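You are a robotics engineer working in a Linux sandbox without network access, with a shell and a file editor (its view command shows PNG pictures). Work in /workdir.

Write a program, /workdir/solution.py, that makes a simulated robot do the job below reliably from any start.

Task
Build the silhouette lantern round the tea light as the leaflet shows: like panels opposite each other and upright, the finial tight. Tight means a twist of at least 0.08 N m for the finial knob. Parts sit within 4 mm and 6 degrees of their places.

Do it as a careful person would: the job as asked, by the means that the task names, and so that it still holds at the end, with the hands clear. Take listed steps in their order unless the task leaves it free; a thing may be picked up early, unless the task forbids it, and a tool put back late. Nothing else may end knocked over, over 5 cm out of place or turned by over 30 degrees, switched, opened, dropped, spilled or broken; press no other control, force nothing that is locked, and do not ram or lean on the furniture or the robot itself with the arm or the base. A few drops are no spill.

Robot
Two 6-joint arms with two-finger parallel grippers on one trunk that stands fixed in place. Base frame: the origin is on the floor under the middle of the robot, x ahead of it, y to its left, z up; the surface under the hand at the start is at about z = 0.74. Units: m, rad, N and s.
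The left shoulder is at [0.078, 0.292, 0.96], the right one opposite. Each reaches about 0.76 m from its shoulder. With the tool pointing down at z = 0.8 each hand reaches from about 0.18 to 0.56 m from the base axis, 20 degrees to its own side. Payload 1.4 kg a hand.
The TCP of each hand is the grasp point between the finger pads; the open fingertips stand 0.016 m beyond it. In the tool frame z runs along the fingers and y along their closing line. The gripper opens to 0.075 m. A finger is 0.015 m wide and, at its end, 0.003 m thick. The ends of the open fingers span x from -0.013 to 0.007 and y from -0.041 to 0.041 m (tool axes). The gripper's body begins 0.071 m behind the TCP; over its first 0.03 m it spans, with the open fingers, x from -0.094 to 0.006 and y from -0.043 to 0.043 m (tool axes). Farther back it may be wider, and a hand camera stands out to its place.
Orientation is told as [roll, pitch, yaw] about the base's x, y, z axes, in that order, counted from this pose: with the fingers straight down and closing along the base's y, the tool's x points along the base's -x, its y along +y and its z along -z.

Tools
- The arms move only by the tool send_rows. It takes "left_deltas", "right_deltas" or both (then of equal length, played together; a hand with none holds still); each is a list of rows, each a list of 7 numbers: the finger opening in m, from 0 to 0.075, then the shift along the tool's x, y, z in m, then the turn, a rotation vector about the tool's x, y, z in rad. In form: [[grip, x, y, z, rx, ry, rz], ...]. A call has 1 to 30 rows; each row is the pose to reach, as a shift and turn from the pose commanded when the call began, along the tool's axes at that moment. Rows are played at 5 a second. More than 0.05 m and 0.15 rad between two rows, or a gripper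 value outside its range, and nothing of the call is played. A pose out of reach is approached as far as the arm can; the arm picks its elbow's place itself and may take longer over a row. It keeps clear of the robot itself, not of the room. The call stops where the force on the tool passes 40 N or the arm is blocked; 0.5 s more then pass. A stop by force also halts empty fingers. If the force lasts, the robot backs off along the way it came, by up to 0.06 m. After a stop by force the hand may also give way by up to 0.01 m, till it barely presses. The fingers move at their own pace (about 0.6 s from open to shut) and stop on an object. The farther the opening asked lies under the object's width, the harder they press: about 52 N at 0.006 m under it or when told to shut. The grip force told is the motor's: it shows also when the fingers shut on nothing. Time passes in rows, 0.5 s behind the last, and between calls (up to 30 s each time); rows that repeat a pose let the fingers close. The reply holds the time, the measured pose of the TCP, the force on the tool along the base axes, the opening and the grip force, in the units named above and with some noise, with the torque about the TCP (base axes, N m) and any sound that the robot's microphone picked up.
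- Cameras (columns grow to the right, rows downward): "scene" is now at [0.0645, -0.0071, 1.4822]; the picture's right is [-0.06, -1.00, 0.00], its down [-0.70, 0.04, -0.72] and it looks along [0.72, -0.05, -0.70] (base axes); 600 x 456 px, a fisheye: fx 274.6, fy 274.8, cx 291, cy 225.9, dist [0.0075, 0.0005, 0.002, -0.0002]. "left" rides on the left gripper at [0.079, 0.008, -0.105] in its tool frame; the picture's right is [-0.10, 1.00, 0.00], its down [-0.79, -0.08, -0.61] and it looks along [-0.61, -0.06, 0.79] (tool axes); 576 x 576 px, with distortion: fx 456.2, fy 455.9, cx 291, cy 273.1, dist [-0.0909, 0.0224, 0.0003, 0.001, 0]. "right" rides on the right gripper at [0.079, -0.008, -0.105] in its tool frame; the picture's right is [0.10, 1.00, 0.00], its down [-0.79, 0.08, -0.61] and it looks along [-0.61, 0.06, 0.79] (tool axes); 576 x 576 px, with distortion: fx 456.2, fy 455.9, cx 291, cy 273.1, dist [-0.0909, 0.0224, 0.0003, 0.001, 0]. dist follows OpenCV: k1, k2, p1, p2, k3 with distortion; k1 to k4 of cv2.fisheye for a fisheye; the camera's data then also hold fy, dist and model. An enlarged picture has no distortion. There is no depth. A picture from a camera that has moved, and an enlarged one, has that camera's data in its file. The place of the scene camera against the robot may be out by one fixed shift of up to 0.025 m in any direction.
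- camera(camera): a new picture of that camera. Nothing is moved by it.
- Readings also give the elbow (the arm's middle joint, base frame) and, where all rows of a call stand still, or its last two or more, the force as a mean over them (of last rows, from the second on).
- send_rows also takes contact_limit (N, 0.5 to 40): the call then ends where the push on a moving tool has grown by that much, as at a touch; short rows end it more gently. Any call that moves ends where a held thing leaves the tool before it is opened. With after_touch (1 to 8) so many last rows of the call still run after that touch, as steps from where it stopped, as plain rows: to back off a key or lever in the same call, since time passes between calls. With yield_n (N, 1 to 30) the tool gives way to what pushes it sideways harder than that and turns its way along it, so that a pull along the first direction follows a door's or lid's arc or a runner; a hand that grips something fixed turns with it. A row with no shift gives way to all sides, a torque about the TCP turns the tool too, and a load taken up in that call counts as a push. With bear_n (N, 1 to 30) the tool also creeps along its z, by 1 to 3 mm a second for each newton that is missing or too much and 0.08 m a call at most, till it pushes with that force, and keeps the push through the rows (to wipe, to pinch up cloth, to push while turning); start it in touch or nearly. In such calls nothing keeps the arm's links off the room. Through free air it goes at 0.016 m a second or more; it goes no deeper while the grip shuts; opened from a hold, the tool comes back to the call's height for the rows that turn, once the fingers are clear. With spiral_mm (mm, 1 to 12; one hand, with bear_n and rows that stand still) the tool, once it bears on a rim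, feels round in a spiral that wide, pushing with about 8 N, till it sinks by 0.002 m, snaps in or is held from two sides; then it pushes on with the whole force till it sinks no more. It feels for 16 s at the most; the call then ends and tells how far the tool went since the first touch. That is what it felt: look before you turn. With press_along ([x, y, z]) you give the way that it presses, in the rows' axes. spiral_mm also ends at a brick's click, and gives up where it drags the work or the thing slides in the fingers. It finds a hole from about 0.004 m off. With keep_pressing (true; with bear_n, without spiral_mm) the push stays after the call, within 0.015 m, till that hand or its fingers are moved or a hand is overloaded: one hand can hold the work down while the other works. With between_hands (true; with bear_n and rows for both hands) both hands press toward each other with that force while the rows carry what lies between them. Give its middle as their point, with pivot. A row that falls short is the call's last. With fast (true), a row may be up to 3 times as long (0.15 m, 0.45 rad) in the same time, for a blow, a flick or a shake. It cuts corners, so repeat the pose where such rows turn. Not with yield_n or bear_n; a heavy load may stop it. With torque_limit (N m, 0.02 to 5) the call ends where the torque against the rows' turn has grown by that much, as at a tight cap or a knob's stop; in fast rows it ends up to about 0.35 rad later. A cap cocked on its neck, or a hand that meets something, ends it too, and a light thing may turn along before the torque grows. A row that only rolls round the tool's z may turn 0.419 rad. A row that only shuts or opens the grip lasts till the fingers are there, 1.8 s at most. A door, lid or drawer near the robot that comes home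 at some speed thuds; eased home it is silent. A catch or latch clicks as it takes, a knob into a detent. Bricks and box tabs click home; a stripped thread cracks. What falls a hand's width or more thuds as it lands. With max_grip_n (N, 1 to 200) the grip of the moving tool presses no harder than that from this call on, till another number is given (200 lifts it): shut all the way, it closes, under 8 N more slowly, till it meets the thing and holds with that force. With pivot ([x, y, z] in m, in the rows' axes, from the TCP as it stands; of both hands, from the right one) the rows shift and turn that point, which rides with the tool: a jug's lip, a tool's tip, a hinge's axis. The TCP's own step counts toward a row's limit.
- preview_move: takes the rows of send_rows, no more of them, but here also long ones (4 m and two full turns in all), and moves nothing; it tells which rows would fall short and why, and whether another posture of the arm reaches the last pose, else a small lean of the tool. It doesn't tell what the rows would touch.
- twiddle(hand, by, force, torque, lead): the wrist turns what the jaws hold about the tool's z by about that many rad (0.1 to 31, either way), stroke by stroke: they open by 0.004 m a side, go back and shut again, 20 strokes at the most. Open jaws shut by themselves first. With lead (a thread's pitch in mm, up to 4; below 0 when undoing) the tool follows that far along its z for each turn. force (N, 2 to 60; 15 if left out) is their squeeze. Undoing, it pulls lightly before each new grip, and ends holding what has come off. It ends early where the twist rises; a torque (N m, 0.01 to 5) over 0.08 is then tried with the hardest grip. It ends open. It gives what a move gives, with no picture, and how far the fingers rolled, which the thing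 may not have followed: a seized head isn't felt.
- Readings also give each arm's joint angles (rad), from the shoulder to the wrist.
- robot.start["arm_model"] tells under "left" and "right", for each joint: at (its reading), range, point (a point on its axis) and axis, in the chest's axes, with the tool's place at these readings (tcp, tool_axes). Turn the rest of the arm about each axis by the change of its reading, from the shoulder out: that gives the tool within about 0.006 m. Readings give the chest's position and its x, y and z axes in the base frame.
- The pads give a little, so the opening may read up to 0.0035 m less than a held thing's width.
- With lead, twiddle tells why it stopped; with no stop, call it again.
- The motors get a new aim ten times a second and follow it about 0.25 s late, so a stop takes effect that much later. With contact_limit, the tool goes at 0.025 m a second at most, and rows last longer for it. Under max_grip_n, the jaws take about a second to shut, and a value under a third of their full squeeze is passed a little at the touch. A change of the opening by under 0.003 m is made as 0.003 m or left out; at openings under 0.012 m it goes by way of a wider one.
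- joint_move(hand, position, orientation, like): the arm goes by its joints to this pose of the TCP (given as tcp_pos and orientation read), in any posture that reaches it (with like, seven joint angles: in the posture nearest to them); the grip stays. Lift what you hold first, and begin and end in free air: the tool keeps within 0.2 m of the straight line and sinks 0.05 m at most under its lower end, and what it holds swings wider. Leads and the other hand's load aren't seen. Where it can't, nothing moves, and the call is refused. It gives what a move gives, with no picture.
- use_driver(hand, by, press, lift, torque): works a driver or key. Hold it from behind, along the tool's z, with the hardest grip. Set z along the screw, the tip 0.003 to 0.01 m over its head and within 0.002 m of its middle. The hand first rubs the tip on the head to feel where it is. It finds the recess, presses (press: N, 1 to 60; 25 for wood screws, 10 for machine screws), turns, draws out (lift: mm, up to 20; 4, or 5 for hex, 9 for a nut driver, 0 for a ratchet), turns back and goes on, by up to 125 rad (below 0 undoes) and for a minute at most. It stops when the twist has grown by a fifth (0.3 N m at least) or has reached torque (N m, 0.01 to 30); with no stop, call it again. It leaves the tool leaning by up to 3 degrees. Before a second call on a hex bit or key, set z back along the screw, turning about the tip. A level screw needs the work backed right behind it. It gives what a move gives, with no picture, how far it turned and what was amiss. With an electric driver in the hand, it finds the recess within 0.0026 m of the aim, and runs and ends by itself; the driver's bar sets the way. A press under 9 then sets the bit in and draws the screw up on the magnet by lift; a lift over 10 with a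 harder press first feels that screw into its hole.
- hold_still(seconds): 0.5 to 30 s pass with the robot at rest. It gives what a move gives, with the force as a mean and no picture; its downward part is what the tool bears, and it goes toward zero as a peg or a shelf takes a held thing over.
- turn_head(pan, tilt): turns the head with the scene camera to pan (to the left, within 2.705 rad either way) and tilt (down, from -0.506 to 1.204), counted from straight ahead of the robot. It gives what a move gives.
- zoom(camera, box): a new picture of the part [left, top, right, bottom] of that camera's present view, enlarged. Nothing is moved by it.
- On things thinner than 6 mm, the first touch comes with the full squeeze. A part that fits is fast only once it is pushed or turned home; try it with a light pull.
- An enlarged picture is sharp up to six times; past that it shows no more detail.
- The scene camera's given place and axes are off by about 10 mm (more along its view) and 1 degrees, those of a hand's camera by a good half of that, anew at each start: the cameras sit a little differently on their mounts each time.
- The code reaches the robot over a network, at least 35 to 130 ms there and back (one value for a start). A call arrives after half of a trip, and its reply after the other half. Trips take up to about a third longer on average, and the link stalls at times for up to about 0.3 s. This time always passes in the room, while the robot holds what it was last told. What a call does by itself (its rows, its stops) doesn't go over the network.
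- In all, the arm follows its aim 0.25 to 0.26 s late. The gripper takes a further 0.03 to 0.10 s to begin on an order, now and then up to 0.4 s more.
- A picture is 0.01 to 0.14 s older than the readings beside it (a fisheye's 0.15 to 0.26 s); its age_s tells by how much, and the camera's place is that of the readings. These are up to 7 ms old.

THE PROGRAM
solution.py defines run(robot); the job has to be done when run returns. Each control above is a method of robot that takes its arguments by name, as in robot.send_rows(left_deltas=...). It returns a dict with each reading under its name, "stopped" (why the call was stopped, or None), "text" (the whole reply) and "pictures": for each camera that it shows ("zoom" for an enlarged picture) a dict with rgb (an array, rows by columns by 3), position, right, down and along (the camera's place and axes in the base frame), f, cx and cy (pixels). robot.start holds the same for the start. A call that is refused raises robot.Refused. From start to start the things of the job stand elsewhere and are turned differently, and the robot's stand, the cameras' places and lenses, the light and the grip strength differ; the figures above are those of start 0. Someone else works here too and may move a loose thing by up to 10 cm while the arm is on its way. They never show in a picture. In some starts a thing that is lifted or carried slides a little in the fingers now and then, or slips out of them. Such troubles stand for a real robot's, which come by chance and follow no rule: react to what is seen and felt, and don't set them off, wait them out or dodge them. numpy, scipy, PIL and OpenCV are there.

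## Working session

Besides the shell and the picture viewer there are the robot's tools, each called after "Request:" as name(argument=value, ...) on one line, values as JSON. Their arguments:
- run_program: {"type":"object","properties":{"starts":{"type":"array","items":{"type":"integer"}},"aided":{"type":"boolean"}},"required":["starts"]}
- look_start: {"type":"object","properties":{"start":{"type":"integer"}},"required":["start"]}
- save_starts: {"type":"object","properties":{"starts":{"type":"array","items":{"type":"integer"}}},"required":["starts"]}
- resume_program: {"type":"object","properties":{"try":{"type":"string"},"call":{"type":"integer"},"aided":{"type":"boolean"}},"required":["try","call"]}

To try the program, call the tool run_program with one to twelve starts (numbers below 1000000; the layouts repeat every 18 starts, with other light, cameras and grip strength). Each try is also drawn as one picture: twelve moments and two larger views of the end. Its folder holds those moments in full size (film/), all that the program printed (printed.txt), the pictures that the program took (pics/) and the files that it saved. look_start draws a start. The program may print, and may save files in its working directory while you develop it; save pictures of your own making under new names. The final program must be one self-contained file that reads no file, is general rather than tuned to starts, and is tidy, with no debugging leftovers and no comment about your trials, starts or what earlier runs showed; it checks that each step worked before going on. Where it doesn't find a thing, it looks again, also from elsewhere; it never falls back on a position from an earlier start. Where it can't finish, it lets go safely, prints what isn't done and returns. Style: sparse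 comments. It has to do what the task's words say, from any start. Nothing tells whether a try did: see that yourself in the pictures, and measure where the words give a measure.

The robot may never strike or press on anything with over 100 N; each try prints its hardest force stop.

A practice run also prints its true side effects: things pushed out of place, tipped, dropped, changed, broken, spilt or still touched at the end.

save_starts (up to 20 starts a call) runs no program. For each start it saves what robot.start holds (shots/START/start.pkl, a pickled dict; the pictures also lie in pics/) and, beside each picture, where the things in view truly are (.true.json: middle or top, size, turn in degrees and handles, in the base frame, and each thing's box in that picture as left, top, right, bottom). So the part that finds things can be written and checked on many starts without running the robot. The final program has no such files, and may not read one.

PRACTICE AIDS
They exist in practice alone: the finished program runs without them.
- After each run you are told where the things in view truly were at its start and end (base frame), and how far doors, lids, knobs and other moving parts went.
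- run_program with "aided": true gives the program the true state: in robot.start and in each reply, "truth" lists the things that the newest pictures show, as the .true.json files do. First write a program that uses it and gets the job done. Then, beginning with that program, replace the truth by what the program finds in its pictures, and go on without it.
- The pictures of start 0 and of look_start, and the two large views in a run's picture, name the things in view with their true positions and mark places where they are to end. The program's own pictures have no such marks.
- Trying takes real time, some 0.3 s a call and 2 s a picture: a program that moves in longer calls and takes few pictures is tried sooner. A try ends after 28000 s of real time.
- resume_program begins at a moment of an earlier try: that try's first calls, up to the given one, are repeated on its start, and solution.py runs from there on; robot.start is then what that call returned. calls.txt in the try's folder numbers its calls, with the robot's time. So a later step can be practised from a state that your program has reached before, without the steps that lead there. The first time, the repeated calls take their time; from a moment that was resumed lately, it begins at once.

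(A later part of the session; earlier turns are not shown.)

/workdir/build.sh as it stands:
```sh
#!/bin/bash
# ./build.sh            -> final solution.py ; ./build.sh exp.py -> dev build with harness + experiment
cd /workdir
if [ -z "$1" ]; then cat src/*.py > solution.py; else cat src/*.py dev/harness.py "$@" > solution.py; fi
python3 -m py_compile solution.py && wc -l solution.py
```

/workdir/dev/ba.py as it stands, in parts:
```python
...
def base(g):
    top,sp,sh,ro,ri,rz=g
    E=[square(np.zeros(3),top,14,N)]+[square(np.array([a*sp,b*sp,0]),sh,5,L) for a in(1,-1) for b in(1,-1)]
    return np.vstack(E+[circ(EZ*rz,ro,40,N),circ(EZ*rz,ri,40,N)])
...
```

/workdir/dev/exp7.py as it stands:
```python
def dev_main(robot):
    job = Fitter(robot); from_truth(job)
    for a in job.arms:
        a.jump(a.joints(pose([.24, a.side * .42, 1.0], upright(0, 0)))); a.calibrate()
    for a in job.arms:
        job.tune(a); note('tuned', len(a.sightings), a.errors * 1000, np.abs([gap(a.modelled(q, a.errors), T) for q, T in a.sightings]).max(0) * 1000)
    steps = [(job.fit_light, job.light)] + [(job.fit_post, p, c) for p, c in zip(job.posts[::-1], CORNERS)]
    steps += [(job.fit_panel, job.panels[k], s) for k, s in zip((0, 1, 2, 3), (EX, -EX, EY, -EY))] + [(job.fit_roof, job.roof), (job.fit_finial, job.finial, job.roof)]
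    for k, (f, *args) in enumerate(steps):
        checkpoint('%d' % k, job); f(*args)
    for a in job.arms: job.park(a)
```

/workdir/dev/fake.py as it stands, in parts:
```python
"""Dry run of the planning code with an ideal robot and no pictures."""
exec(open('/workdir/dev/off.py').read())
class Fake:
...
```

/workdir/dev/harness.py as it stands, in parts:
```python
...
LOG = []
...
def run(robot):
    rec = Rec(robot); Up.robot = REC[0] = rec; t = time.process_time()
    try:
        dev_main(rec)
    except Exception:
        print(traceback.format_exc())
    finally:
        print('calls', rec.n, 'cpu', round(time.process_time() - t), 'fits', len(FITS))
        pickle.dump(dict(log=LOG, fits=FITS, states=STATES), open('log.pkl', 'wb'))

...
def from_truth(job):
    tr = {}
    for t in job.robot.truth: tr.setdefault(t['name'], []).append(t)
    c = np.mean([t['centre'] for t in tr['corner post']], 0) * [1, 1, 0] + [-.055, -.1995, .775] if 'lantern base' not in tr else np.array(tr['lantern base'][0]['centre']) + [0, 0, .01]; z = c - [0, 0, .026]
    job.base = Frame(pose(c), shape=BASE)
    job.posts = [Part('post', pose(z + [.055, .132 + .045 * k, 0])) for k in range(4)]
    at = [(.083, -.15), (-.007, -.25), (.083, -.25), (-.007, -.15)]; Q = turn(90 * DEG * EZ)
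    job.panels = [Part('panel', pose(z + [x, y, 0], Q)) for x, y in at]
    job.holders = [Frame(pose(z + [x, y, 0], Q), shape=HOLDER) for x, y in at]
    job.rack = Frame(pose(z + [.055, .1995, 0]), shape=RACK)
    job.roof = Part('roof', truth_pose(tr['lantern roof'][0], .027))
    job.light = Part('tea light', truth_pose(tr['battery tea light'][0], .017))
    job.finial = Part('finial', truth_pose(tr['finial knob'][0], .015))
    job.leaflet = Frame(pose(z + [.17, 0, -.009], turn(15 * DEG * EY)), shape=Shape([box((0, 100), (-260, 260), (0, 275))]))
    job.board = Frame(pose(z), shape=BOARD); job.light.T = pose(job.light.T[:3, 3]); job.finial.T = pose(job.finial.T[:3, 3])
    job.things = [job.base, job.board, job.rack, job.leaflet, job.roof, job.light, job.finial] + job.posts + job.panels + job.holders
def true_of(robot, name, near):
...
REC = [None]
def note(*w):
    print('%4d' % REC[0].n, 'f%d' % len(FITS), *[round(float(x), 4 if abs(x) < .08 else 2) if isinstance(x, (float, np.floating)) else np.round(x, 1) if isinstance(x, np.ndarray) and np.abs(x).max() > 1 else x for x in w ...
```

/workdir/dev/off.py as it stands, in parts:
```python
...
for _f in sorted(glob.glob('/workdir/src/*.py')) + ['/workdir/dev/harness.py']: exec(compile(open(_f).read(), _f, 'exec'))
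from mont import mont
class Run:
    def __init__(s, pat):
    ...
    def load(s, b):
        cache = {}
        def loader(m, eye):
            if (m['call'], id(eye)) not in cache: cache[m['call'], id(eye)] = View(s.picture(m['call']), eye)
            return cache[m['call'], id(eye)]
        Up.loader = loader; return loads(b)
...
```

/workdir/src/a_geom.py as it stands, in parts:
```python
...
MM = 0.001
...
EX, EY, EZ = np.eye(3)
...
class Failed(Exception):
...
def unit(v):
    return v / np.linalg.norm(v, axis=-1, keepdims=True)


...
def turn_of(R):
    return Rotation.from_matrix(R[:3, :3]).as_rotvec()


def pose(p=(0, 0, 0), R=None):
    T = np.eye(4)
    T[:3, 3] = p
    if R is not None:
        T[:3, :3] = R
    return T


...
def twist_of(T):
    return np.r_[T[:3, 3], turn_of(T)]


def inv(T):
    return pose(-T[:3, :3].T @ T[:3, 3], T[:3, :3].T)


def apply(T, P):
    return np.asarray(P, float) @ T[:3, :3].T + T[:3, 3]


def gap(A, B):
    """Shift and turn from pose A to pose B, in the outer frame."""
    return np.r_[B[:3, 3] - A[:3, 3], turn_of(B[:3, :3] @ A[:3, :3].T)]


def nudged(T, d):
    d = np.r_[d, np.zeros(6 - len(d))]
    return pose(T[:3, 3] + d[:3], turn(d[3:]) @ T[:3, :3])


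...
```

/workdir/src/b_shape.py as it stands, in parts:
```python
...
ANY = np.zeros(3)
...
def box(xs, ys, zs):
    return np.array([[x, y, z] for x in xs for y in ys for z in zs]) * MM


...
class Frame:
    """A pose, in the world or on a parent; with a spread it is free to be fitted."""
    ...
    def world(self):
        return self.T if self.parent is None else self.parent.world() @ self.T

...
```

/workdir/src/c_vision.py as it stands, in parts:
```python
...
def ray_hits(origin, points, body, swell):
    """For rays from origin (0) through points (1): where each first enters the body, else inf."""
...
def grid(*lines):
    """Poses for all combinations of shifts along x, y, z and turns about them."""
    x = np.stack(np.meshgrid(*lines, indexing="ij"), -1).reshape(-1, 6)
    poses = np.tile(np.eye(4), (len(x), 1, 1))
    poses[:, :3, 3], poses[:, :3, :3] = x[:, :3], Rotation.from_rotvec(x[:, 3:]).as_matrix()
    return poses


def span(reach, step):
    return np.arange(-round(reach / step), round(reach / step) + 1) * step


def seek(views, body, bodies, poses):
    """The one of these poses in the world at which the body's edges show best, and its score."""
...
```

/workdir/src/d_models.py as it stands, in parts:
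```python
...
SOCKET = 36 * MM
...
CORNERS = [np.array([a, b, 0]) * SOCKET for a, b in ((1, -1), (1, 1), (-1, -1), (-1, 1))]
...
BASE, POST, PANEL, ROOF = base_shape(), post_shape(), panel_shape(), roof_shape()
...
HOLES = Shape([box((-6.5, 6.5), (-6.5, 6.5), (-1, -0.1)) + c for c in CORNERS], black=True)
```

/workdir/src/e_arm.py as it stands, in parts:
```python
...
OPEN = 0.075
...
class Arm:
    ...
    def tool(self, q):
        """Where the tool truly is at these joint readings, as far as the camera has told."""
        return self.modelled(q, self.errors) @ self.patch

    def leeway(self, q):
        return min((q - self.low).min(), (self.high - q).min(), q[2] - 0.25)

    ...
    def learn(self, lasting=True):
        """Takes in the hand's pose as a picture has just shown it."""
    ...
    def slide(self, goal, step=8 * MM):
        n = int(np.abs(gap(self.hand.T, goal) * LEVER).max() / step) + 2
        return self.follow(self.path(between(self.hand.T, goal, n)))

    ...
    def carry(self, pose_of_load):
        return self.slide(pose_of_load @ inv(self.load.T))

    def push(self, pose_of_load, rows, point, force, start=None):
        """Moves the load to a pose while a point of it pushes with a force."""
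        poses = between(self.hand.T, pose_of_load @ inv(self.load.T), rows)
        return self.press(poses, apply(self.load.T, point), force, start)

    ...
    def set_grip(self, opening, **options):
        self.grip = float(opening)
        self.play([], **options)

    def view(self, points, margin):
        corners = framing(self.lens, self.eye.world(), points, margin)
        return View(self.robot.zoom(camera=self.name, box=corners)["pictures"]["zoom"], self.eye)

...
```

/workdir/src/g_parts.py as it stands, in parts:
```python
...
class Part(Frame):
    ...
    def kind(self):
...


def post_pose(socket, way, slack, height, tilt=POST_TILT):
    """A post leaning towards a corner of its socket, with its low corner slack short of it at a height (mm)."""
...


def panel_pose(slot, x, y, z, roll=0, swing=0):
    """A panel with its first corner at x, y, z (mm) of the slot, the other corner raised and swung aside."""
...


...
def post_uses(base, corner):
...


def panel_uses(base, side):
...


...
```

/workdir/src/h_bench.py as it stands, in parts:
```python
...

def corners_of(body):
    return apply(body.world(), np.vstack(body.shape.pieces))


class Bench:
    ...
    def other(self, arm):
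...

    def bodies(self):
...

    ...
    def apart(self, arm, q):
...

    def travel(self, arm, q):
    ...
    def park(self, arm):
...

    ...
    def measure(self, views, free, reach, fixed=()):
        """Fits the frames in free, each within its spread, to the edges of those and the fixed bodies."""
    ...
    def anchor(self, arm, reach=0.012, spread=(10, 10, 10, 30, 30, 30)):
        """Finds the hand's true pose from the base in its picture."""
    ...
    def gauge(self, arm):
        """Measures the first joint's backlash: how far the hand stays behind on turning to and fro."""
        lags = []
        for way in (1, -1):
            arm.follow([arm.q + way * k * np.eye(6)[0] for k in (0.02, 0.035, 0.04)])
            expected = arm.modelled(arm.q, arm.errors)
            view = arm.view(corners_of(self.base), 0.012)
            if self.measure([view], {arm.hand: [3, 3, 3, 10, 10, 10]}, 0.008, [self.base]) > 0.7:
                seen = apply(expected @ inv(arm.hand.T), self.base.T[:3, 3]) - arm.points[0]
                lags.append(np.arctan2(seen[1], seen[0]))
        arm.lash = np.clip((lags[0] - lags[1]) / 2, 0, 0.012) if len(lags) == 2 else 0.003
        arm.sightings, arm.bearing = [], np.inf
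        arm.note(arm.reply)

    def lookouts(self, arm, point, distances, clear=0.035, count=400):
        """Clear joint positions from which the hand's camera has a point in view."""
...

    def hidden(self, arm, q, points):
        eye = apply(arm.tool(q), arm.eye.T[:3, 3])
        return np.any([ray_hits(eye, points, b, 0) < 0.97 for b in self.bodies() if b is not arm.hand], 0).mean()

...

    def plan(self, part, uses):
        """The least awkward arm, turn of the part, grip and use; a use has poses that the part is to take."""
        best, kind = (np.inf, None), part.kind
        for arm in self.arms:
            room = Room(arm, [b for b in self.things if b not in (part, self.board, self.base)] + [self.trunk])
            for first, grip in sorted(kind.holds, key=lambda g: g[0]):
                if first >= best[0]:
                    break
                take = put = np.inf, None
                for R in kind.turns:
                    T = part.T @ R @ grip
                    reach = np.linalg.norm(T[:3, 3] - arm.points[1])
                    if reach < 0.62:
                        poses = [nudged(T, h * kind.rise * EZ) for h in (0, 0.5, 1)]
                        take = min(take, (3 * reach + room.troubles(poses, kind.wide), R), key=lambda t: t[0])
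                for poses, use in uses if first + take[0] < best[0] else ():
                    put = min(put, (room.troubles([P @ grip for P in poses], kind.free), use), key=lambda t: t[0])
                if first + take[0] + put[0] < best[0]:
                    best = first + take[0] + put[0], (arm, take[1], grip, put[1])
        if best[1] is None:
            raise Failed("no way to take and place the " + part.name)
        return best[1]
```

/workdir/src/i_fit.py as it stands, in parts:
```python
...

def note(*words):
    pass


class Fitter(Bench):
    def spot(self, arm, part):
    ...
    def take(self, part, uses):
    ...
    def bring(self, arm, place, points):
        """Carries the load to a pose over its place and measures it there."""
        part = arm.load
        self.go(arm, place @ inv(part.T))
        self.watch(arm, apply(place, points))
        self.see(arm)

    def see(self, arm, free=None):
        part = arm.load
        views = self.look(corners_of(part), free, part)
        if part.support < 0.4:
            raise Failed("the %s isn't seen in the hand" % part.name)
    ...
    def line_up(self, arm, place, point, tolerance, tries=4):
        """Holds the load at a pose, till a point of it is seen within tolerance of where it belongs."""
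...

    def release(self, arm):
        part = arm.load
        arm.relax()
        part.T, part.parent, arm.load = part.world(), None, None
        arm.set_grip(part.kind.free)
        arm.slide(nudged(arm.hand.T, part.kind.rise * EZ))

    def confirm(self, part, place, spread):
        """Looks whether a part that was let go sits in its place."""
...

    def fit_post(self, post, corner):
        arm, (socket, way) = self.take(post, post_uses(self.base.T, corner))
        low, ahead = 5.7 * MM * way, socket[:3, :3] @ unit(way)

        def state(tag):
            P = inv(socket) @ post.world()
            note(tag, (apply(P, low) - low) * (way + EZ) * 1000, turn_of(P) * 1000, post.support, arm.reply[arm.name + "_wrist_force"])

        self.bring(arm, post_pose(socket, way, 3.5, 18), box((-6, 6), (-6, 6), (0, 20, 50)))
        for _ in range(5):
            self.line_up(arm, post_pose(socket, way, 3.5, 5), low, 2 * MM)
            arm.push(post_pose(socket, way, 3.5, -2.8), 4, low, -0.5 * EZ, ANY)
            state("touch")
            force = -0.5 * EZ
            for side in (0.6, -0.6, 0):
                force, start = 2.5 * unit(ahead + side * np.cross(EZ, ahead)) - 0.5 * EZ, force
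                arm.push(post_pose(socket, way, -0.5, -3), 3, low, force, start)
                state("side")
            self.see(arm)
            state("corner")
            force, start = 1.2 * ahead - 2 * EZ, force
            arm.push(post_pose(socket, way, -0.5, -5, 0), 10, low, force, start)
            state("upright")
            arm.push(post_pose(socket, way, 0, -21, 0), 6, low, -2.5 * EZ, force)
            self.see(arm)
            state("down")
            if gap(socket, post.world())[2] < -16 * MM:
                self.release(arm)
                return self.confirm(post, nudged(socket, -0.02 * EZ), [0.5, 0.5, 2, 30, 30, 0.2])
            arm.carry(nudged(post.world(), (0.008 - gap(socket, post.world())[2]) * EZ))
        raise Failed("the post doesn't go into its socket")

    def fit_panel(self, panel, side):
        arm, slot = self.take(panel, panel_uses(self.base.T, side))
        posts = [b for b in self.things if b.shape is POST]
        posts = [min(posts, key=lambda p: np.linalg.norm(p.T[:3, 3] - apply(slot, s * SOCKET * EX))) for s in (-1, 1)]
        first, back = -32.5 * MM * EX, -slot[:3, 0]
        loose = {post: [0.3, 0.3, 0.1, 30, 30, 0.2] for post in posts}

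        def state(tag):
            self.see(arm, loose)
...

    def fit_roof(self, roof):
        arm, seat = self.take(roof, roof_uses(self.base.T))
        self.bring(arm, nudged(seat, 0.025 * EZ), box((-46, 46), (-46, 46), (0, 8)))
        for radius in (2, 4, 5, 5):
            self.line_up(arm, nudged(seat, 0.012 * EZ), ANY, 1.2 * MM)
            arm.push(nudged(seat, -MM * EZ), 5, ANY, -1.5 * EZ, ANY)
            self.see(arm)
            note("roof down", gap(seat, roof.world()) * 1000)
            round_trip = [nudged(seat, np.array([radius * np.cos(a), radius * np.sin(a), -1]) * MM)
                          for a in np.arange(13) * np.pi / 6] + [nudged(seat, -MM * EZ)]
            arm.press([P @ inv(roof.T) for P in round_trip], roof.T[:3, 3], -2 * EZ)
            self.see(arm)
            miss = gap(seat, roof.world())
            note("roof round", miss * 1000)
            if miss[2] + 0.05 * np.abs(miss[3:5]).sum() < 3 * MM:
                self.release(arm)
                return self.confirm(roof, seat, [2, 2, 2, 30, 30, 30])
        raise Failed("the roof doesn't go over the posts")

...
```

```bash
cd /workdir && python3 - <<'EOF'
s=open('src/h_bench.py').read()
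a=s.index("    def hidden(self"); b=s.index("    def plan(self")
new='''    def unseen(self, arm, q, points):
        """The share of these points that the hand's camera would miss from there."""
        hand = Frame(arm.tool(q), shape=arm.hand.shape)
        eye = hand.T @ arm.eye.T
        P = apply(inv(eye), points)
        missed = np.abs(P[:, :2]).max(1) > 0.56 * P[:, 2]
        for body in self.bodies():
            missed |= ray_hits(eye[:3, 3], points, hand if body is arm.hand else body, 0) < 0.97
        return missed.mean()

    def marks(self):
        return apply(self.base.T, np.r_[CORNERS, 1.5 * np.array(CORNERS)] + 2 * MM * EZ)

    def tune(self, arm):
        """Learns how the arm's readings are off, from looks at the base in widely different postures."""
        point, visited = self.base.T[:3, 3], [arm.q]
        for _ in range(10):
            first = not arm.sightings
            found = [q for q in self.lookouts(arm, point, (0.22, 0.42), 0.049 if len(arm.sightings) < 2 else 0.035)
                     if unit(apply(arm.tool(q), arm.eye.T[:3, 3]) - point)[2] > 0.48
                     and min(np.abs(q - v).max() for v in visited) > 0.1 and self.unseen(arm, q, self.marks()) < 0.2]
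            if len(arm.sightings) >= 6 or not found:
                break
            if first:
                visited.append(max(found, key=lambda q: arm.tool(q)[2, 3] + 0.3 * min(arm.leeway(q), 0.3)))
            else:
                visited.append(max(found, key=lambda q: min(np.linalg.norm(q - v) for v in visited[1:])))
            try:
                self.travel(arm, visited[-1])
            except Failed:
                continue
            if self.anchor(arm, *((0.045, (20, 20, 20, 80, 80, 80)) if first else (0.02,))) and first:
                self.gauge(arm)
        self.park(arm)
        if len(arm.sightings) < 3:
            raise Failed("the %s hand's camera doesn't find the base" % arm.name)

    def watch(self, worker, points):
        """Brings the other hand's camera to where it sees these points across the worker's own view."""
        arm, middle = self.other(worker), points.mean(0)
        own = unit((middle - worker.eye.world()[:3, 3]) * [1, 1, 0])
        if arm.grip < OPEN:
            arm.set_grip(OPEN)

        def fault(q):
            way = middle - apply(arm.tool(q), arm.eye.T[:3, 3])
            return (self.unseen(arm, q, points) + 0.7 * self.unseen(arm, q, self.marks()) + 0.5 * np.linalg.norm(way)
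                    + 0.5 * (unit(way * [1, 1, 0]) @ own) ** 2 + 0.3 * abs(unit(way)[2] + 0.5)
                    + 3 * max(0, 0.08 - self.apart(arm, q)))

        found = self.lookouts(arm, (middle + self.base.T[:3, 3]) / 2, (0.26, 0.44))
        for cost, q in sorted((fault(q), tuple(q)) for q in found)[:6]:
            if fault(arm.q) < cost + 0.12:
                return
            try:
                self.travel(arm, np.array(q))
            except Failed:
                continue
            self.anchor(arm)
            note("watch", len(found), cost, self.base.support)
            return
        raise Failed("no place to watch from")

    def look(self, points, free=None, held=None, doubt=0.12):
        """Pictures of both hands: finds the hands from the base, then the held part and the free bodies.
        The held part is taken to have slid where another place in the hand scores better by doubt."""
        free = {**{arm.hand: [1, 1, 1, 3, 3, 3] for arm in self.arms}, **(free or {})}
        views = [arm.view(np.r_[corners_of(self.base)[1::2], points], 0.008) for arm in self.arms]
        self.measure(views, {arm.hand: [3, 3, 3, 8, 8, 8] for arm in self.arms}, 0.005, [self.base])
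        if held:
            free[held] = held.kind.play / 2
        self.measure(views, free, 0.0025, [self.base])
        if held:
            hold = inv(held.T)[:3, 3] * [1, 0, 1]
            slips = grid(span(0.009, 0.0015), [0], span(0.012, 0.0015), [0], span(0.15, 0.025), [0])
            _, present = seek(views, held, self.bodies(), held.world()[None])
            found, best = seek(views, held, self.bodies(), held.world() @ pose(hold) @ slips @ pose(-hold))
            if best > present + 0.01:
                note("slid?", present, best, twist_of(inv(held.world()) @ found) * 1000)
            if best > present + doubt:
                held.T = inv(held.parent.T) @ found
                self.measure(views, free, 0.0025, [self.base])
        for arm in self.arms:
            arm.learn(False)
        return views

'''
s=s[:a]+new+s[b:]
s=s.replace("""        arm.sightings, arm.bearing = [], np.inf
        arm.note(arm.reply)
""","""        arm.sightings, arm.bearing = [], np.inf
        arm.note(arm.reply)
        self.anchor(arm)
""")
s=s.replace("def corners_of(body):","def note(*words):\n    pass\n\n\ndef corners_of(body):")
open('src/h_bench.py','w').write(s)

s=open('src/i_fit.py').read()
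s=s.replace("def note(*words):\n    pass\n\n\n","")
s=s.replace("""        self.watch(arm, apply(place, points))
        self.see(arm)

    def see(self, arm, free=None):
        part = arm.load
        views = self.look(corners_of(part), free, part)
""","""        self.watch(arm, apply(place, points))
        self.see(arm, doubt=0.01)

    def see(self, arm, free=None, doubt=0.12):
        part = arm.load
        views = self.look(corners_of(part), free, part, doubt)
""")
a=s.index("    def fit_post(self"); b=s.index("    def fit_roof(self")
new='''    def fit_post(self, post, corner):
        """Sets a corner of the tilted post into the socket's corner, and rights it from there."""
        arm, (socket, way) = self.take(post, post_uses(self.base.T, corner))
        low, ahead = 5.7 * MM * way, socket[:3, :3] @ unit(way)

        def miss(tag):
            self.see(arm)
            P = inv(socket) @ post.world()
            note(tag, (apply(P, low) - low) * (way + EZ) * 1000, turn_of(P) * 1000, post.support)
            return apply(P, low) - low

        for _ in range(6):
            self.bring(arm, post_pose(socket, way, 3.5, 20), box((-6, 6), (-6, 6), (-20, 0, 20, 50)))
            self.line_up(arm, post_pose(socket, way, 3.5, 5), low, 2 * MM)
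            arm.push(post_pose(socket, way, 3.5, -2.8), 4, low, -0.5 * EZ, ANY)
            force = -0.5 * EZ
            for side in (0.6, -0.6, 0):
                force, start = 2 * unit(ahead + side * np.cross(EZ, ahead)) - 0.5 * EZ, force
                arm.push(post_pose(socket, way, -0.5, -3), 3, low, force, start)
            if np.abs(miss("corner")[:2]).max() < 2.5 * MM:
                force, start = 1.2 * ahead - 2 * EZ, force
                arm.push(post_pose(socket, way, -0.5, -5, 0), 10, low, force, start)
                arm.push(post_pose(socket, way, 0, -21, 0), 6, low, -2.5 * EZ, force)
                if miss("down")[2] < -16 * MM:
                    self.release(arm)
                    return self.confirm(post, nudged(socket, -0.02 * EZ), [0.5, 0.5, 2, 30, 30, 0.2])
            self.lift(arm, socket, 0.02)
        raise Failed("the post doesn't go into its socket")

    def fit_panel(self, panel, side):
        """Hooks the tilted panel's low corner into the first post's groove, levels it, swings its other edge
        into the second groove and lets it down."""
        arm, slot = self.take(panel, panel_uses(self.base.T, side))
        posts = [b for b in self.things if b.shape is POST]
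        posts = [min(posts, key=lambda p: np.linalg.norm(p.T[:3, 3] - apply(slot, s * SOCKET * EX))) for s in (-1, 1)]
        first, back = -32.5 * MM * EX, -0.8 * slot[:3, 0]
        loose = {post: [0.3, 0.3, 0.1, 30, 30, 0.2] for post in posts}

        def offsets(tag):
            """How far each edge stands from the middle of its post's top, along the panel and across it (mm)."""
            self.see(arm, loose)
            tops = np.array([apply(inv(panel.world()) @ post.T, 108 * MM * EZ) for post in posts]) / MM
            note(tag, apply(inv(slot) @ panel.world(), first) * 1000, "tops", *tops[:, :2], np.array([b.support for b in [panel] + posts]))
            return np.abs(tops[:, 0]) - 32.5, tops[:, 1]

        def engaged(tag):
            along, across = offsets(tag)
            return (along < 5) & (np.abs(across) < 1.6)

        def hook():
            self.line_up(arm, panel_pose(slot, -26, 0, 93, 12), first, 1.5 * MM)
            arm.carry(panel_pose(slot, -26, 0, 81, 12))
            arm.push(panel_pose(slot, -33, 0, 81, 12), 4, first, back, ANY)
            for _ in range(4):
                along, across = offsets("hook")
                if along[0] < 4.5 and abs(across[0]) < 1.6:
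                    return True
                if along[0] < 4.5 or abs(across[0]) > 5:
                    return False
                arm.push(panel_pose(slot, -33.5, 6 * np.sign(across[0]), 81, 12), 7, first, back)
                arm.push(panel_pose(slot, -35, 0, 81, 12), 5, first, back)

        def level():
            arm.push(panel_pose(slot, -36, 0, 78), 10, first, back)
            offsets("level")
            arm.carry(panel_pose(slot, -33.2, 0, 76))
            for _ in range(3):
                along, across = offsets("centre")
                if along.max() < 5 and np.abs(across).max() < 1.6:
                    return True
                if along[0] > 5 or along[1] < 4.5 or np.abs(across).max() > 5:
                    return False
                for swing in (4.5 * np.sign(across[1]), 0):
                    arm.slide(panel_pose(slot, -33.2, 0, 75, 0, swing) @ inv(panel.T), 1.5 * MM)

        def lower():
            arm.carry(panel_pose(slot, -32.5, 0, 50))
            if engaged("half").all():
                arm.carry(panel_pose(slot, -32.5, 0, 0))
                return engaged("down").all() and gap(slot, panel.world())[2] < 6 * MM

        for _ in range(6):
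            self.bring(arm, panel_pose(slot, -26.5, 0, 102, 12), box((-32, 0, 32), (0,), (-20, 0, 30)))
            if hook() and level() and lower():
                self.release(arm)
                return self.confirm(panel, slot, [1, 1, 2, 30, 10, 10])
            self.lift(arm, slot, 0.102)
        raise Failed("the panel doesn't go into its grooves")

'''
s=s[:a]+new+s[b:]
s=s.replace('''    def release(self, arm):''','''    def lift(self, arm, place, height):
        T = arm.load.world()
        arm.carry(nudged(T, (height - gap(place, T)[2]) * EZ))

    def release(self, arm):''')
open('src/i_fit.py','w').write(s)

s=open('dev/harness.py').read()
s=s.replace("job.things = [job.base, job.board,","job.things = [job.base, Frame(job.base.T, shape=HOLES), job.board,")
s=s.replace("""def note(*w):
    print('%4d'""","""NOTES = []
def print(*w): NOTES.append(' '.join(map(str, w)))
def note(*w):
    print('%4d'""")
s=s.replace("""        pickle.dump(dict(log=LOG""","""        open('notes.txt', 'w').write('\\n'.join(NOTES) + '\\n'); import builtins; builtins.print(NOTES[-2][-300:])
        pickle.dump(dict(log=LOG""")
open('dev/harness.py','w').write(s)
s=open('dev/off.py').read()
s=s.replace("from mont import mont","from mont import mont\nfrom builtins import print")
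open('dev/off.py','w').write(s)
s=open('dev/exp7.py').read()
s=s.replace("note('tuned', len(a.sightings),","note('tuned', len(a.sightings), a.lash,")
open('dev/exp7.py','w').write(s)
EOF
grep -n "self.things if b not in" src/h_bench.py; ./build.sh dev/exp7.py; timeout 500 python3 dev/fake.py 0 1 2 3 4 7 10 13 16
```

```text
196:            room = Room(arm, [b for b in self.things if b not in (part, self.board, self.base)] + [self.trunk])
1491 solution.py
0 [0.37 0.03] 131 113 l10 l10 l0 l0 l0 r20 r10 r20 r10 r10 l10 7s
1 [0.42 0.03] 154 111 l0 l10 l0 l0 l0 r30 r20 r20 r20 r20 r20 9s
2 [0.47 0.03] 165 118 l0 l20 l10 l10 l0 r40 r20 r30 r20 r20 l20 8s
3 [0.37 0.08] 134 91 l0 l0 l0 l0 l0 r20 r20 r30 r20 r20 l10 7s
4 [ 0.37 -0.07] 113 132 l0 l20 l10 l10 l0 r10 r10 r10 r10 r0 l20 9s
7 [ 0.42 -0.12] 112 156 l20 l40 l30 l30 l20 r10 r10 r10 r10 r0 l40 9s
10 [ 0.47 -0.07] 145 161 l20 l40 l30 l30 l20 r30 r10 r20 r10 r10 l30 11s
13 [ 0.42 -0.02] 145 129 l0 l20 l10 l10 l0 r20 r10 r20 r10 r10 l20 9s
16 [ 0.47 -0.02] 154 135 l10 l30 l20 l20 l10 r30 r20 r20 r20 r20 l30 11s
```

```bash
cd /workdir && sed -i 's/if b not in (part, self.board, self.base)\] + \[self.trunk\])/if b is not part and b.shape not in (BOARD, BASE, HOLES)] + [self.trunk])/' src/h_bench.py && ./build.sh dev/exp7.py
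```

```text
1491 solution.py
```

Request:
run_program(starts=[0,1,8], aided=true)

```text
start 0: the program ran to its end; ended at 777 s after 567 calls; force stops 0; side effects: lantern finial is still touched; picture: runs/013_start0/film.png
truly, at the start (base frame, m): battery tea light middle [0.37, 0.319, 0.766], turned 70.0 degrees; corner post middle [0.427, 0.297, 0.803], turned -90.0 degrees; corner post middle [0.427, 0.252, 0.803], turned -90.0 degrees; corner post middle [0.427, 0.207, 0.803], turned -90.0 degrees; corner post middle [0.427, 0.162, 0.803], turned -90.0 degrees; fir tree panel middle [0.455, -0.12, 0.792], turned -90.0 degrees; butterfly panel middle [0.455, -0.22, 0.792], turned -90.0 degrees; fir tree panel middle [0.365, -0.22, 0.792], turned -90.0 degrees; butterfly panel middle [0.365, -0.12, 0.792], turned -90.0 degrees; lantern roof middle [0.279, -0.175, 0.776], turned 60.0 degrees; finial knob middle [0.251, 0.195, 0.764], turned 125.0 degrees; lantern base middle [0.372, 0.03, 0.765], turned -90.0 degrees; green job board middle [0.342, 0.03, 0.756], turned -90.0 degrees; pendant box middle [0.372, -0.66, 0.749], turned -86.0 degrees; wax tin middle [0.462, -0.66, 0.748], turned -90.0 degrees; lantern leaflet middle [0.639, 0.001, 0.873], turned -82.0 degrees
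truly, at the end (base frame, m): battery tea light middle [0.372, 0.03, 0.792], turned -50.0 degrees; corner post middle [0.407, -0.006, 0.809], turned -90.0 degrees; corner post middle [0.407, 0.066, 0.809], turned -90.0 degrees; corner post middle [0.335, -0.006, 0.809], turned -90.0 degrees; corner post middle [0.335, 0.066, 0.809], turned -90.0 degrees; fir tree panel middle [0.406, 0.029, 0.818], turned -90.0 degrees; fir tree panel middle [0.335, 0.03, 0.818], turned -91.0 degrees; butterfly panel middle [0.37, -0.006, 0.819], turned 180.0 degrees; lantern roof middle [0.368, 0.029, 0.884], turned 90.0 degrees; finial knob middle [0.368, 0.029, 0.924], turned 66.0 degrees; lantern base middle [0.372, 0.03, 0.765], turned -90.0 degrees; green job board middle [0.342, 0.03, 0.756], turned -90.0 degrees; lantern leaflet middle [0.639, 0.001, 0.873], turned -82.0 degrees
in fit_finial
    miss = state("stroke %d" % stroke)
  File "solution.py", line 1340, in state
    self.see(arm, loose)
    ~~~~~~~~^^^^^^^^^^^^
  File "solution.py", line 1176, in see
    raise Failed("the %s isn't seen in the hand" % part.name)
<run_path>.Failed: the finial isn't seen in the hand

start 1: the program ran to its end; ended at 922 s after 644 calls; force stops 0; side effects: lantern finial is still touched; picture: runs/013_start1/film.png
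truly, at the start (base frame, m): battery tea light middle [0.335, 0.122, 0.766], turned 175.0 degrees; corner post middle [0.477, 0.297, 0.803], turned -90.0 degrees; corner post middle [0.477, 0.252, 0.803], turned -90.0 degrees; corner post middle [0.477, 0.207, 0.803], turned -90.0 degrees; corner post middle [0.477, 0.162, 0.803], turned -90.0 degrees; fir tree panel middle [0.505, -0.12, 0.792], turned -90.0 degrees; butterfly panel middle [0.505, -0.22, 0.792], turned -90.0 degrees; fir tree panel middle [0.415, -0.22, 0.792], turned -90.0 degrees; butterfly panel middle [0.415, -0.12, 0.792], turned -90.0 degrees; lantern roof middle [0.316, -0.115, 0.776], turned 6.0 degrees; finial knob middle [0.283, 0.01, 0.764], turned 174.0 degrees; lantern base middle [0.422, 0.03, 0.765], turned -90.0 degrees; green job board middle [0.392, 0.03, 0.756], turned -90.0 degrees; lantern leaflet middle [0.694, -0.051, 0.873], turned -92.0 degrees
truly, at the end (base frame, m): corner post middle [0.385, -0.006, 0.809], turned 180.0 degrees; corner post middle [0.386, 0.067, 0.809], turned 0.0 degrees; fir tree panel middle [0.386, 0.031, 0.818], turned -90.0 degrees; lantern roof middle [0.422, 0.03, 0.883], turned -2.0 degrees; finial knob middle [0.422, 0.03, 0.923], turned -36.0 degrees; lantern base middle [0.422, 0.03, 0.765], turned -90.0 degrees; green job board middle [0.392, 0.03, 0.756], turned -90.0 degrees; lantern leaflet middle [0.694, -0.051, 0.873], turned -92.0 degrees
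in fit_finial
    miss = state("stroke %d" % stroke)
  File "solution.py", line 1340, in state
    self.see(arm, loose)
    ~~~~~~~~^^^^^^^^^^^^
  File "solution.py", line 1176, in see
    raise Failed("the %s isn't seen in the hand" % part.name)
<run_path>.Failed: the finial isn't seen in the hand

start 8: the program ran to its end; ended at 823 s after 604 calls; force stops 0; side effects: lantern finial is still touched; picture: runs/013_start8/film.png
truly, at the start (base frame, m): battery tea light middle [0.336, 0.246, 0.766], turned 131.0 degrees; corner post middle [0.427, 0.248, 0.803], turned -90.0 degrees; corner post middle [0.427, 0.203, 0.803], turned -90.0 degrees; corner post middle [0.427, 0.158, 0.803], turned -90.0 degrees; corner post middle [0.427, 0.113, 0.803], turned -90.0 degrees; fir tree panel middle [0.455, -0.17, 0.792], turned -90.0 degrees; butterfly panel middle [0.455, -0.27, 0.792], turned -90.0 degrees; fir tree panel middle [0.365, -0.27, 0.792], turned -90.0 degrees; butterfly panel middle [0.365, -0.17, 0.792], turned -90.0 degrees; lantern roof middle [0.267, -0.21, 0.776], turned -90.0 degrees; finial knob middle [0.241, -0.024, 0.764], turned -84.0 degrees; lantern base middle [0.372, -0.02, 0.765], turned -90.0 degrees; green job board middle [0.342, -0.02, 0.756], turned -90.0 degrees; lantern leaflet middle [0.635, -0.052, 0.873], turned -96.0 degrees
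truly, at the end (base frame, m): battery tea light middle [0.372, -0.02, 0.793], turned 71.0 degrees; corner post middle [0.407, -0.056, 0.809], turned -90.0 degrees; corner post middle [0.407, 0.016, 0.809], turned -90.0 degrees; corner post middle [0.335, -0.056, 0.809], turned -90.0 degrees; corner post middle [0.335, 0.016, 0.809], turned -90.0 degrees; fir tree panel middle [0.335, -0.02, 0.818], turned -90.0 degrees; lantern roof middle [0.368, -0.02, 0.885], turned 180.0 degrees; finial knob middle [0.366, -0.02, 0.924], turned 152.0 degrees; lantern base middle [0.372, -0.02, 0.765], turned -90.0 degrees; green job board middle [0.342, -0.02, 0.756], turned -90.0 degrees; lantern leaflet middle [0.635, -0.052, 0.873], turned -96.0 degrees
in fit_finial
    miss = state("stroke %d" % stroke)
  File "solution.py", line 1340, in state
    self.see(arm, loose)
    ~~~~~~~~^^^^^^^^^^^^
  File "solution.py", line 1176, in see
    raise Failed("the %s isn't seen in the hand" % part.name)
<run_path>.Failed: the finial isn't seen in the hand
```

```bash
cd /workdir; cut -c1-200 runs/013_start0/notes.txt | grep -v "^##" | head -170
```

```text
  32 f15 tuned 6 0.0 [-14.7   1.5  14.2 -42.5 -21.6  79.3  -9.    2.4   5.    3.2   0.3  -0.    2.3  -3.4  -1.9] [2.4 0.9 1.7 3.7 6.2 5.7]
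  50 f24 tuned 6 0.0048 [-1.4  5.9  2.   2.2 -2.6  7.   0.5 -1.8  0.4  2.2 -0.6 -2.4 -0.4  7.6  0.4] [1.1 0.6 2.3 1.8 3.2 3.6]
  54 f25 spot tea light 0.65 [ 0.8  5.  -1.5  4.8  4.3  0. ]
  58 f25 take left 0.0 [-0.1 -1.1  1.1 -5.8  4.2  0.8] 0.0364
  63 f26 watch 43 0.57 0.97
  68 f30 line up [1.5 1.1 0.7] [  3.5 -16.2   2.7] 0.63
  71 f32 line up [ 0.9 -1.3  2.2] [-4.1 -8.2 -3.8] 0.68
  74 f34 line up [ 0.8 -1.6  2.6] [-10.2  -3.5  -3.9] 0.63
  77 f36 line up [-1.2  0.5 -0.4] [-0.7  9.   3.8] 0.65
  80 f38 light down [0.  0.5 1.9 9.4 5.3 4.1]
  85 f40 confirm tea light 0.53 [ 0.6  0.5 -0.3 10.9  0.9 -0. ]
  88 f41 spot post 0.88 [-2.9  3.7 -1.1  1.4 -7.2 -1.4]
  91 f41 take left 10.0 [ 0.6  0.4  1.1 -2.6 -6.   1.1] 0.0116
  98 f45 line up [-2.7 -1.3 -2.5] [-5.3 11.6  3.5] 0.77
 101 f47 line up [-2.5 -0.2 -3.5] [-1.7  9.6  4.6] 0.77
 104 f49 line up [-3.3  1.6 -2.7] [ 5.2 13.5 -0.9] 0.78
 107 f51 line up [-0.7  0.1 -2.2] [ 1.   4.9 -0.5] 0.75
 113 f53 corner [-0.4  0.2 -1.9] [ 166.5 -171.8    3.7] 0.78
 117 f55 down [  0.1   0.4 -19.6] [ 3.8 -1.3 -1.4] 0.77
 122 f57 confirm post 0.9 [ 0.1 -0.4  0.2 -5.4 -1.3 -0. ]
 125 f58 spot post 0.85 [-3.2  3.  -1.  -0.6 -4.  -1.1]
 129 f58 take left 0.0 [-0.9  0.2 -1.  -1.3  6.6  1. ] 0.0115
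 133 f59 watch 23 0.46 0.95
 138 f63 line up [ 1.3  0.7 -1.4] [ 3.  -1.1  4.1] 0.86
 144 f65 corner [-0.8 -0.2 -3.6] [ 175.2 -180.5    0.7] 0.86
 148 f67 down [  0.   -0.1 -19.7] [ 7.9  1.5 -6.4] 0.93
 153 f69 confirm post 0.9 [ 0.  -0.   0.4  2.1  1.1  0. ]
 156 f70 spot post 0.8 [ 0.2  1.6 -0.9 -2.9 -7.2 -1.3]
 160 f70 take left 0.0 [-0.8 -0.5  1.2 -1.3  4.4  2. ] 0.0115
 164 f71 watch 40 0.36 0.95
 169 f75 line up [3.6 1.6 0.4] [  4.5 -11.4   2.4] 0.86
 172 f77 line up [ 1.4  1.8 -1. ] [ 9.6 -7.4 -0.6] 0.87
 178 f79 corner [-0.1 -0.4 -1.4] [-169.4  170.4   -5.6] 0.82
 182 f81 down [  0.   -0.2 -19.6] [-7.8  8.1  5.5] 0.75
 187 f83 confirm post 0.95 [ 0.  -0.1  0.2  1.1 -0.9  0. ]
 190 f84 spot post 0.59 [-1.1  2.9  1.3  2.5 15.1  1.8]
 194 f84 take left 0.0 [-0.3  0.5 -0.2 -1.4  1.8  4. ] 0.0115
 198 f85 watch 67 0.37 0.96
 203 f89 line up [ 0.7 -1.6 -0.4] [ 2.9 -5.  -3.1] 0.94
 209 f91 corner [-0.2 -0.2 -2.6] [-178.9  173.7   -1.8] 0.92
 213 f93 down [  0.    0.4 -19.4] [-0.9  6.  10.1] 0.93
 218 f95 confirm post 0.96 [ 0.1  0.2  0.2 -0.  -1.1  0. ]
 221 f96 spot panel 0.92 [  0.2  -1.8  -0.1 -97.2   0.    7.1]
 225 f96 take right 20.0 [ 0.1 -1.5  1.  -5.   0.6 -3.3] 0.0014
 232 f97 watch 62 0.6 0.92
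 237 f101 line up [-3.4 -2.8 -5.1] [-11.8  10.8  -2.5] 0.9
 240 f103 line up [ 4.6 -0.9  1. ] [ 5.  -3.4 -0.3] 0.91
 243 f105 line up [-2.5  1.  -3.1] [-3.8  8.7  2.9] 0.87
 246 f107 line up [ 0.3 -1.  -3.1] [-8.5  2.  -0.9] 0.91
 250 f109 hook [-31.9   0.3  80.1] tops [-37.6  -0.9] [35.6 -0.4] [0.93 0.82 0.88]
 254 f111 hook [-34.9  -0.2  79.2] tops [-34.7  -0.6] [38.7 -0. ] [0.92 0.84 0.88]
 257 f113 level [-36.1  -1.1  80.1] tops [-35.3   0.3] [39.6  1. ] [0.91 0.84 0.89]
 260 f115 centre [-33.1  -0.5  78.3] tops [-37.3  -0.3] [36.4  0.1] [0.9  0.42 0.87]
 263 f117 half [-32.7   0.1  51. ] tops [-35.8  -0.5] [36.  -0.1] [0.92 0.84 0.91]
 266 f119 down [-32.4  -0.1   0.4] tops [-35.8  -0.4] [35.8  0. ] [0.86 0.75 0.88]
 271 f121 confirm panel 0.81 [ 0.4 -0.   0.1 -1.7 -2.1  0.3]
 274 f122 spot panel 0.97 [  -0.6   -2.4   -0.1 -128.3    1.2    7.3]
 279 f122 take right 10.0 [-0.3  1.1 -1.3  4.1  3.2  1.4] 0.0013
 284 f123 watch 41 0.77 0.84
 289 f127 line up [ 1.5 -2.4 -1.2] [ 6.1 -3.  -4.9] 0.92
 292 f129 line up [-0.6  0.4 -1.4] [-5.1  0.7  4.2] 0.89
 296 f131 hook [-31.4  -1.   78.4] tops [-38.3   1.9] [35.7  1.3] [0.91 0.88 0.9 ]
 300 f133 hook [-35.    2.6  80.9] tops [-35.4   0.6] [39.  -2.3] [0.92 0.88 0.91]
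 303 f135 level [-35.9   1.9  77.5] tops [-36.1   0.5] [39.7 -1.8] [0.89 0.82 0.89]
 306 f137 centre [-33.3  -0.1  76.6] tops [-36.2   0.5] [37.1  0.3] [0.9  0.77 0.89]
 309 f139 half [-32.8  -0.5  49.7] tops [-36.4   0.4] [36.5  0.3] [0.86 0.74 0.88]
 312 f141 slid? 0.63 0.64 [1.5 0.  0.  0.  0.  0. ]
 312 f141 down [-31.6   0.4   0.3] tops [-36.    0.3] [36.1  0. ] [0.84 0.82 0.93]
 317 f143 confirm panel 0.88 [-0.4  0.   0.3  1.6  3.4  2.6]
 320 f144 spot panel 0.92 [  -0.3   -1.5   -0.3 -125.2    0.5    8.6]
 324 f144 take right 20.0 [-0.3  0.7 -0.4  3.2  0.7 -1.5] 0.0013
 329 f145 watch 28 0.39 0.93
 334 f149 line up [ 0.2 -2.5 -2.6] [ 1.1  8.5 -3.4] 0.84
 337 f151 line up [-2.7  1.  -0.1] [2.3 3.2 3.6] 0.87
 340 f153 line up [-0.98 -0.69 -0.33] [0.  2.5 0.7] 0.86
 344 f155 hook [-33.8   0.5  76.4] tops [-35.1  -0.1] [38.6 -2. ] [0.89 0.87 0.89]
 347 f157 level [-35.5   1.4  79.9] tops [-35.7  -0.5] [39.3 -2.5] [0.83 0.89 0.91]
 350 f159 centre [-33.1   0.1  77.7] tops [-35.7  -0.5] [38.6 -1.1] [0.82 0.88 0.87]
 354 f161 centre [-34.7   0.   71.3] tops [-36.1  -0.6] [38.3 -0.5] [0.81 0.85 0.89]
 358 f163 centre [-34.7  -1.3  71.1] tops [-36.    0.1] [38.4  1. ] [0.8  0.88 0.89]
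 367 f167 line up [ 0.92 -0.45 -0.01] [ 2.6  3.1 -0. ] 0.84
 371 f169 hook [-31.6   0.7  80.8] tops [-38.   -1.6] [35.4 -2.3] [0.87 0.86 0.88]
 375 f171 hook [-35.2  -1.8  82.7] tops [-35.   0.] [38.5  0.4] [0.9  0.84 0.89]
 378 f173 level [-35.4   0.3  79.3] tops [-35.8  -0.5] [39.3 -1.6] [0.82 0.85 0.88]
 381 f175 centre [-34.7  -0.9  75.6] tops [-35.8   0.1] [38.4 -0. ] [0.82 0.86 0.87]
 385 f177 centre [-34.1   0.4  71.5] tops [-35.9  -0.6] [37.8 -0.6] [0.8  0.9  0.88]
 389 f179 centre [-33.4   0.4  73.4] tops [-35.7  -0.6] [37.1 -0.6] [0.82 0.89 0.89]
 392 f181 half [-32.3  -0.2  49.9] tops [-36.   -0.6] [36.  -0.6] [0.8  0.9  0.91]
 395 f183 down [-31.9   0.4   4.1] tops [-36.1  -0.6] [36.2 -1. ] [0.91 0.93 0.92]
 400 f185 confirm panel 0.89 [ 0.8 -0.   0.3  9.1  1.6  1.8]
 403 f186 spot panel 0.93 [   1.7   -2.2    0.1 -129.6   -0.5    9.3]
 407 f186 take right 10.0 [ 0.7 -1.1  1.  -3.9 -1.9  0.9] 0.0014
 414 f190 line up [ 0.5 -2.6 -2. ] [-1.6  1.6  1.6] 0.91
 417 f192 line up [-1.8 -0.4 -0.3] [0.6 3.8 2.8] 0.93
 420 f194 line up [-0.38 -0.5   0.17] [ 1.3 -1.   3. ] 0.9
 424 f196 hook [-31.2   0.3  80.2] tops [-38.   -1.5] [35.6 -0.9] [0.92 0.76 0.8 ]
 428 f198 hook [-34.5  -1.8  81.7] tops [-35.1   0.4] [38.6  1.1] [0.91 0.81 0.81]
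 431 f200 level [-35.3  -0.6  78.6] tops [-35.9  -0.7] [39.4  0. ] [0.88 0.85 0.82]
 434 f202 centre [-34.4   0.2  76.4] tops [-35.9  -0.7] [38.5 -0.9] [0.87 0.88 0.82]
 438 f204 centre [-34.1  -0.1  74.6] tops [-35.8  -0.7] [37.9 -0.4] [0.88 0.86 0.81]
 442 f206 centre [-33.3   0.1  74.6] tops [-35.8  -0.7] [37.4 -0.5] [0.87 0.75 0.81]
 445 f208 half [-33.1   0.8  51.6] tops [-35.7  -0.7] [37.  -0.6] [0.85 0.73 0.8 ]
 448 f210 down [-31.2  -0.1   1.6] tops [-36.7  -0.4] [35.6 -0.5] [0.57 0.69 0.82]
 453 f212 confirm panel 0.71 [ 0.9 -0.1  0.3  7.3 -0.3  3.7]
 456 f213 spot roof 0.76 [-1.2 -1.5  1.1 -3.6  0.1 10.2]
 459 f213 take right 5.0 [ 1.5  0.8  1.   4.7 -3.9 -1. ] 0.027
 463 f214 watch 33 0.7 0.95
 468 f218 line up [ 0.55 -0.68  0.37] [ 0.2  1.  -4.3] 0.75
 471 f220 roof down [-1.2  0.9  0.8  0.7 -1.6  1.3]
 474 f222 roof round [-0.9  0.4  0.9  1.5  0.  -2.2]
 479 f224 confirm roof 0.69 [-1.4  1.2  1.4  0.1 -0.1  0.2]
 482 f225 spot finial 0.81 [-0.6 -2.8 -0.7 -3.1  1.  -0. ]
 488 f225 take left 10.0 [-0.8  2.   0.4  7.8  1.5  9.9] 0.025
 494 f226 watch 47 0.73 0.91
 498 f230 far [ 1.   1.6 18.2] [-14.4 -10.2] [-0.6  0.4 81.4] 0.83 0.73 [-5.1, 5.5, -3.5] [-0.03, 0.0, -0.06]
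 501 f232 line up [-0.9 -1.   0.7] [-6.6  3.6  1.7] 0.83
 504 f234 line up [-0.58 -0.78  0.45] [-1.7  0.8 -3.9] 0.81
 507 f236 line up [-0.07  0.12  0.18] [ 0.36 -0.93  0.79] 0.81
 510 f238 down [ 0.4  -0.01 -0.9 ] [-8.7  0.8] [-0.4 -0.2 81.2] 0.79 0.78 [4.2, -3.2, 8.2] [0.06, 0.1, 0.04]
 513 f240 stroke 0 [-0.1 -0.1 -1.3] [1.3 2.5] [ 0.3  0.  81.5] 0.8 0.77 [-4.6, 4.8, -1.1] [-0.01, -0.17, 0.06]
 522 f242 stroke 1 [-0.1 -0.1 -1.4] [1.2 2.7] [ 0.5  0.1 81.4] 0.79 0.79 [4.1, -4.0, 3.3] [0.02, -0.19, 0.07]
 531 f244 stroke 2 [-0.   0.2 -1.6] [-0.27 -0.26] [ 0.5  0.6 81.3] 0.83 0.76 [4.0, -1.9, 3.5] [-0.03, -0.05, 0.11]
 540 f246 stroke 3 [-0.1  0.1 -1.8] [1. 0.] [ 0.6  1.  81.3] 0.85 0.77 [5.2, -3.9, 3.1] [0.03, -0.19, 0.16]
 549 f248 slid? 0.5 0.51 [-0.5 -0.   0.1  0.  25.  -0. ]
 549 f248 stroke 4 [-0.1  0.1 -2.1] [ 2.3 -0. ] [ 0.6  0.9 81.2] 0.83 0.76 [4.3, -4.4, 2.9] [0.04, -0.15, 0.14]
 558 f250 stroke 5 [-0.1  0.  -2.3] [2.  0.6] [ 0.8  0.4 81.1] 0.83 0.79 [5.4, -4.6, 5.1] [0.04, -0.06, 0.1]
 567 f252 slid? 0.21 0.27 [   4.8   -0.    -0.3   -0.  -150.     0. ]
Traceback (most recent call last):
  File "solution.py", line 1447, in run
    dev_main(rec)
    ~~~~~~~~^^^^^
  File "solution.py", line 1490, in dev_main
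    checkpoint('%d' % k, job); f(*args)
                               ~^^^^^^^
  File "solution.py", line 1356, in fit_finial
    miss = state("stroke %d" % stroke)
  File "solution.py", line 1340, in state
    self.see(arm, loose)
    ~~~~~~~~^^^^^^^^^^^^
  File "solution.py", line 1176, in see
    raise Failed("the %s isn't seen in the hand" % part.name)
<run_path>.Failed: the finial isn't seen in the hand

calls 567 cpu 114 fits 252
```

View /workdir/runs/013_start0/film.png

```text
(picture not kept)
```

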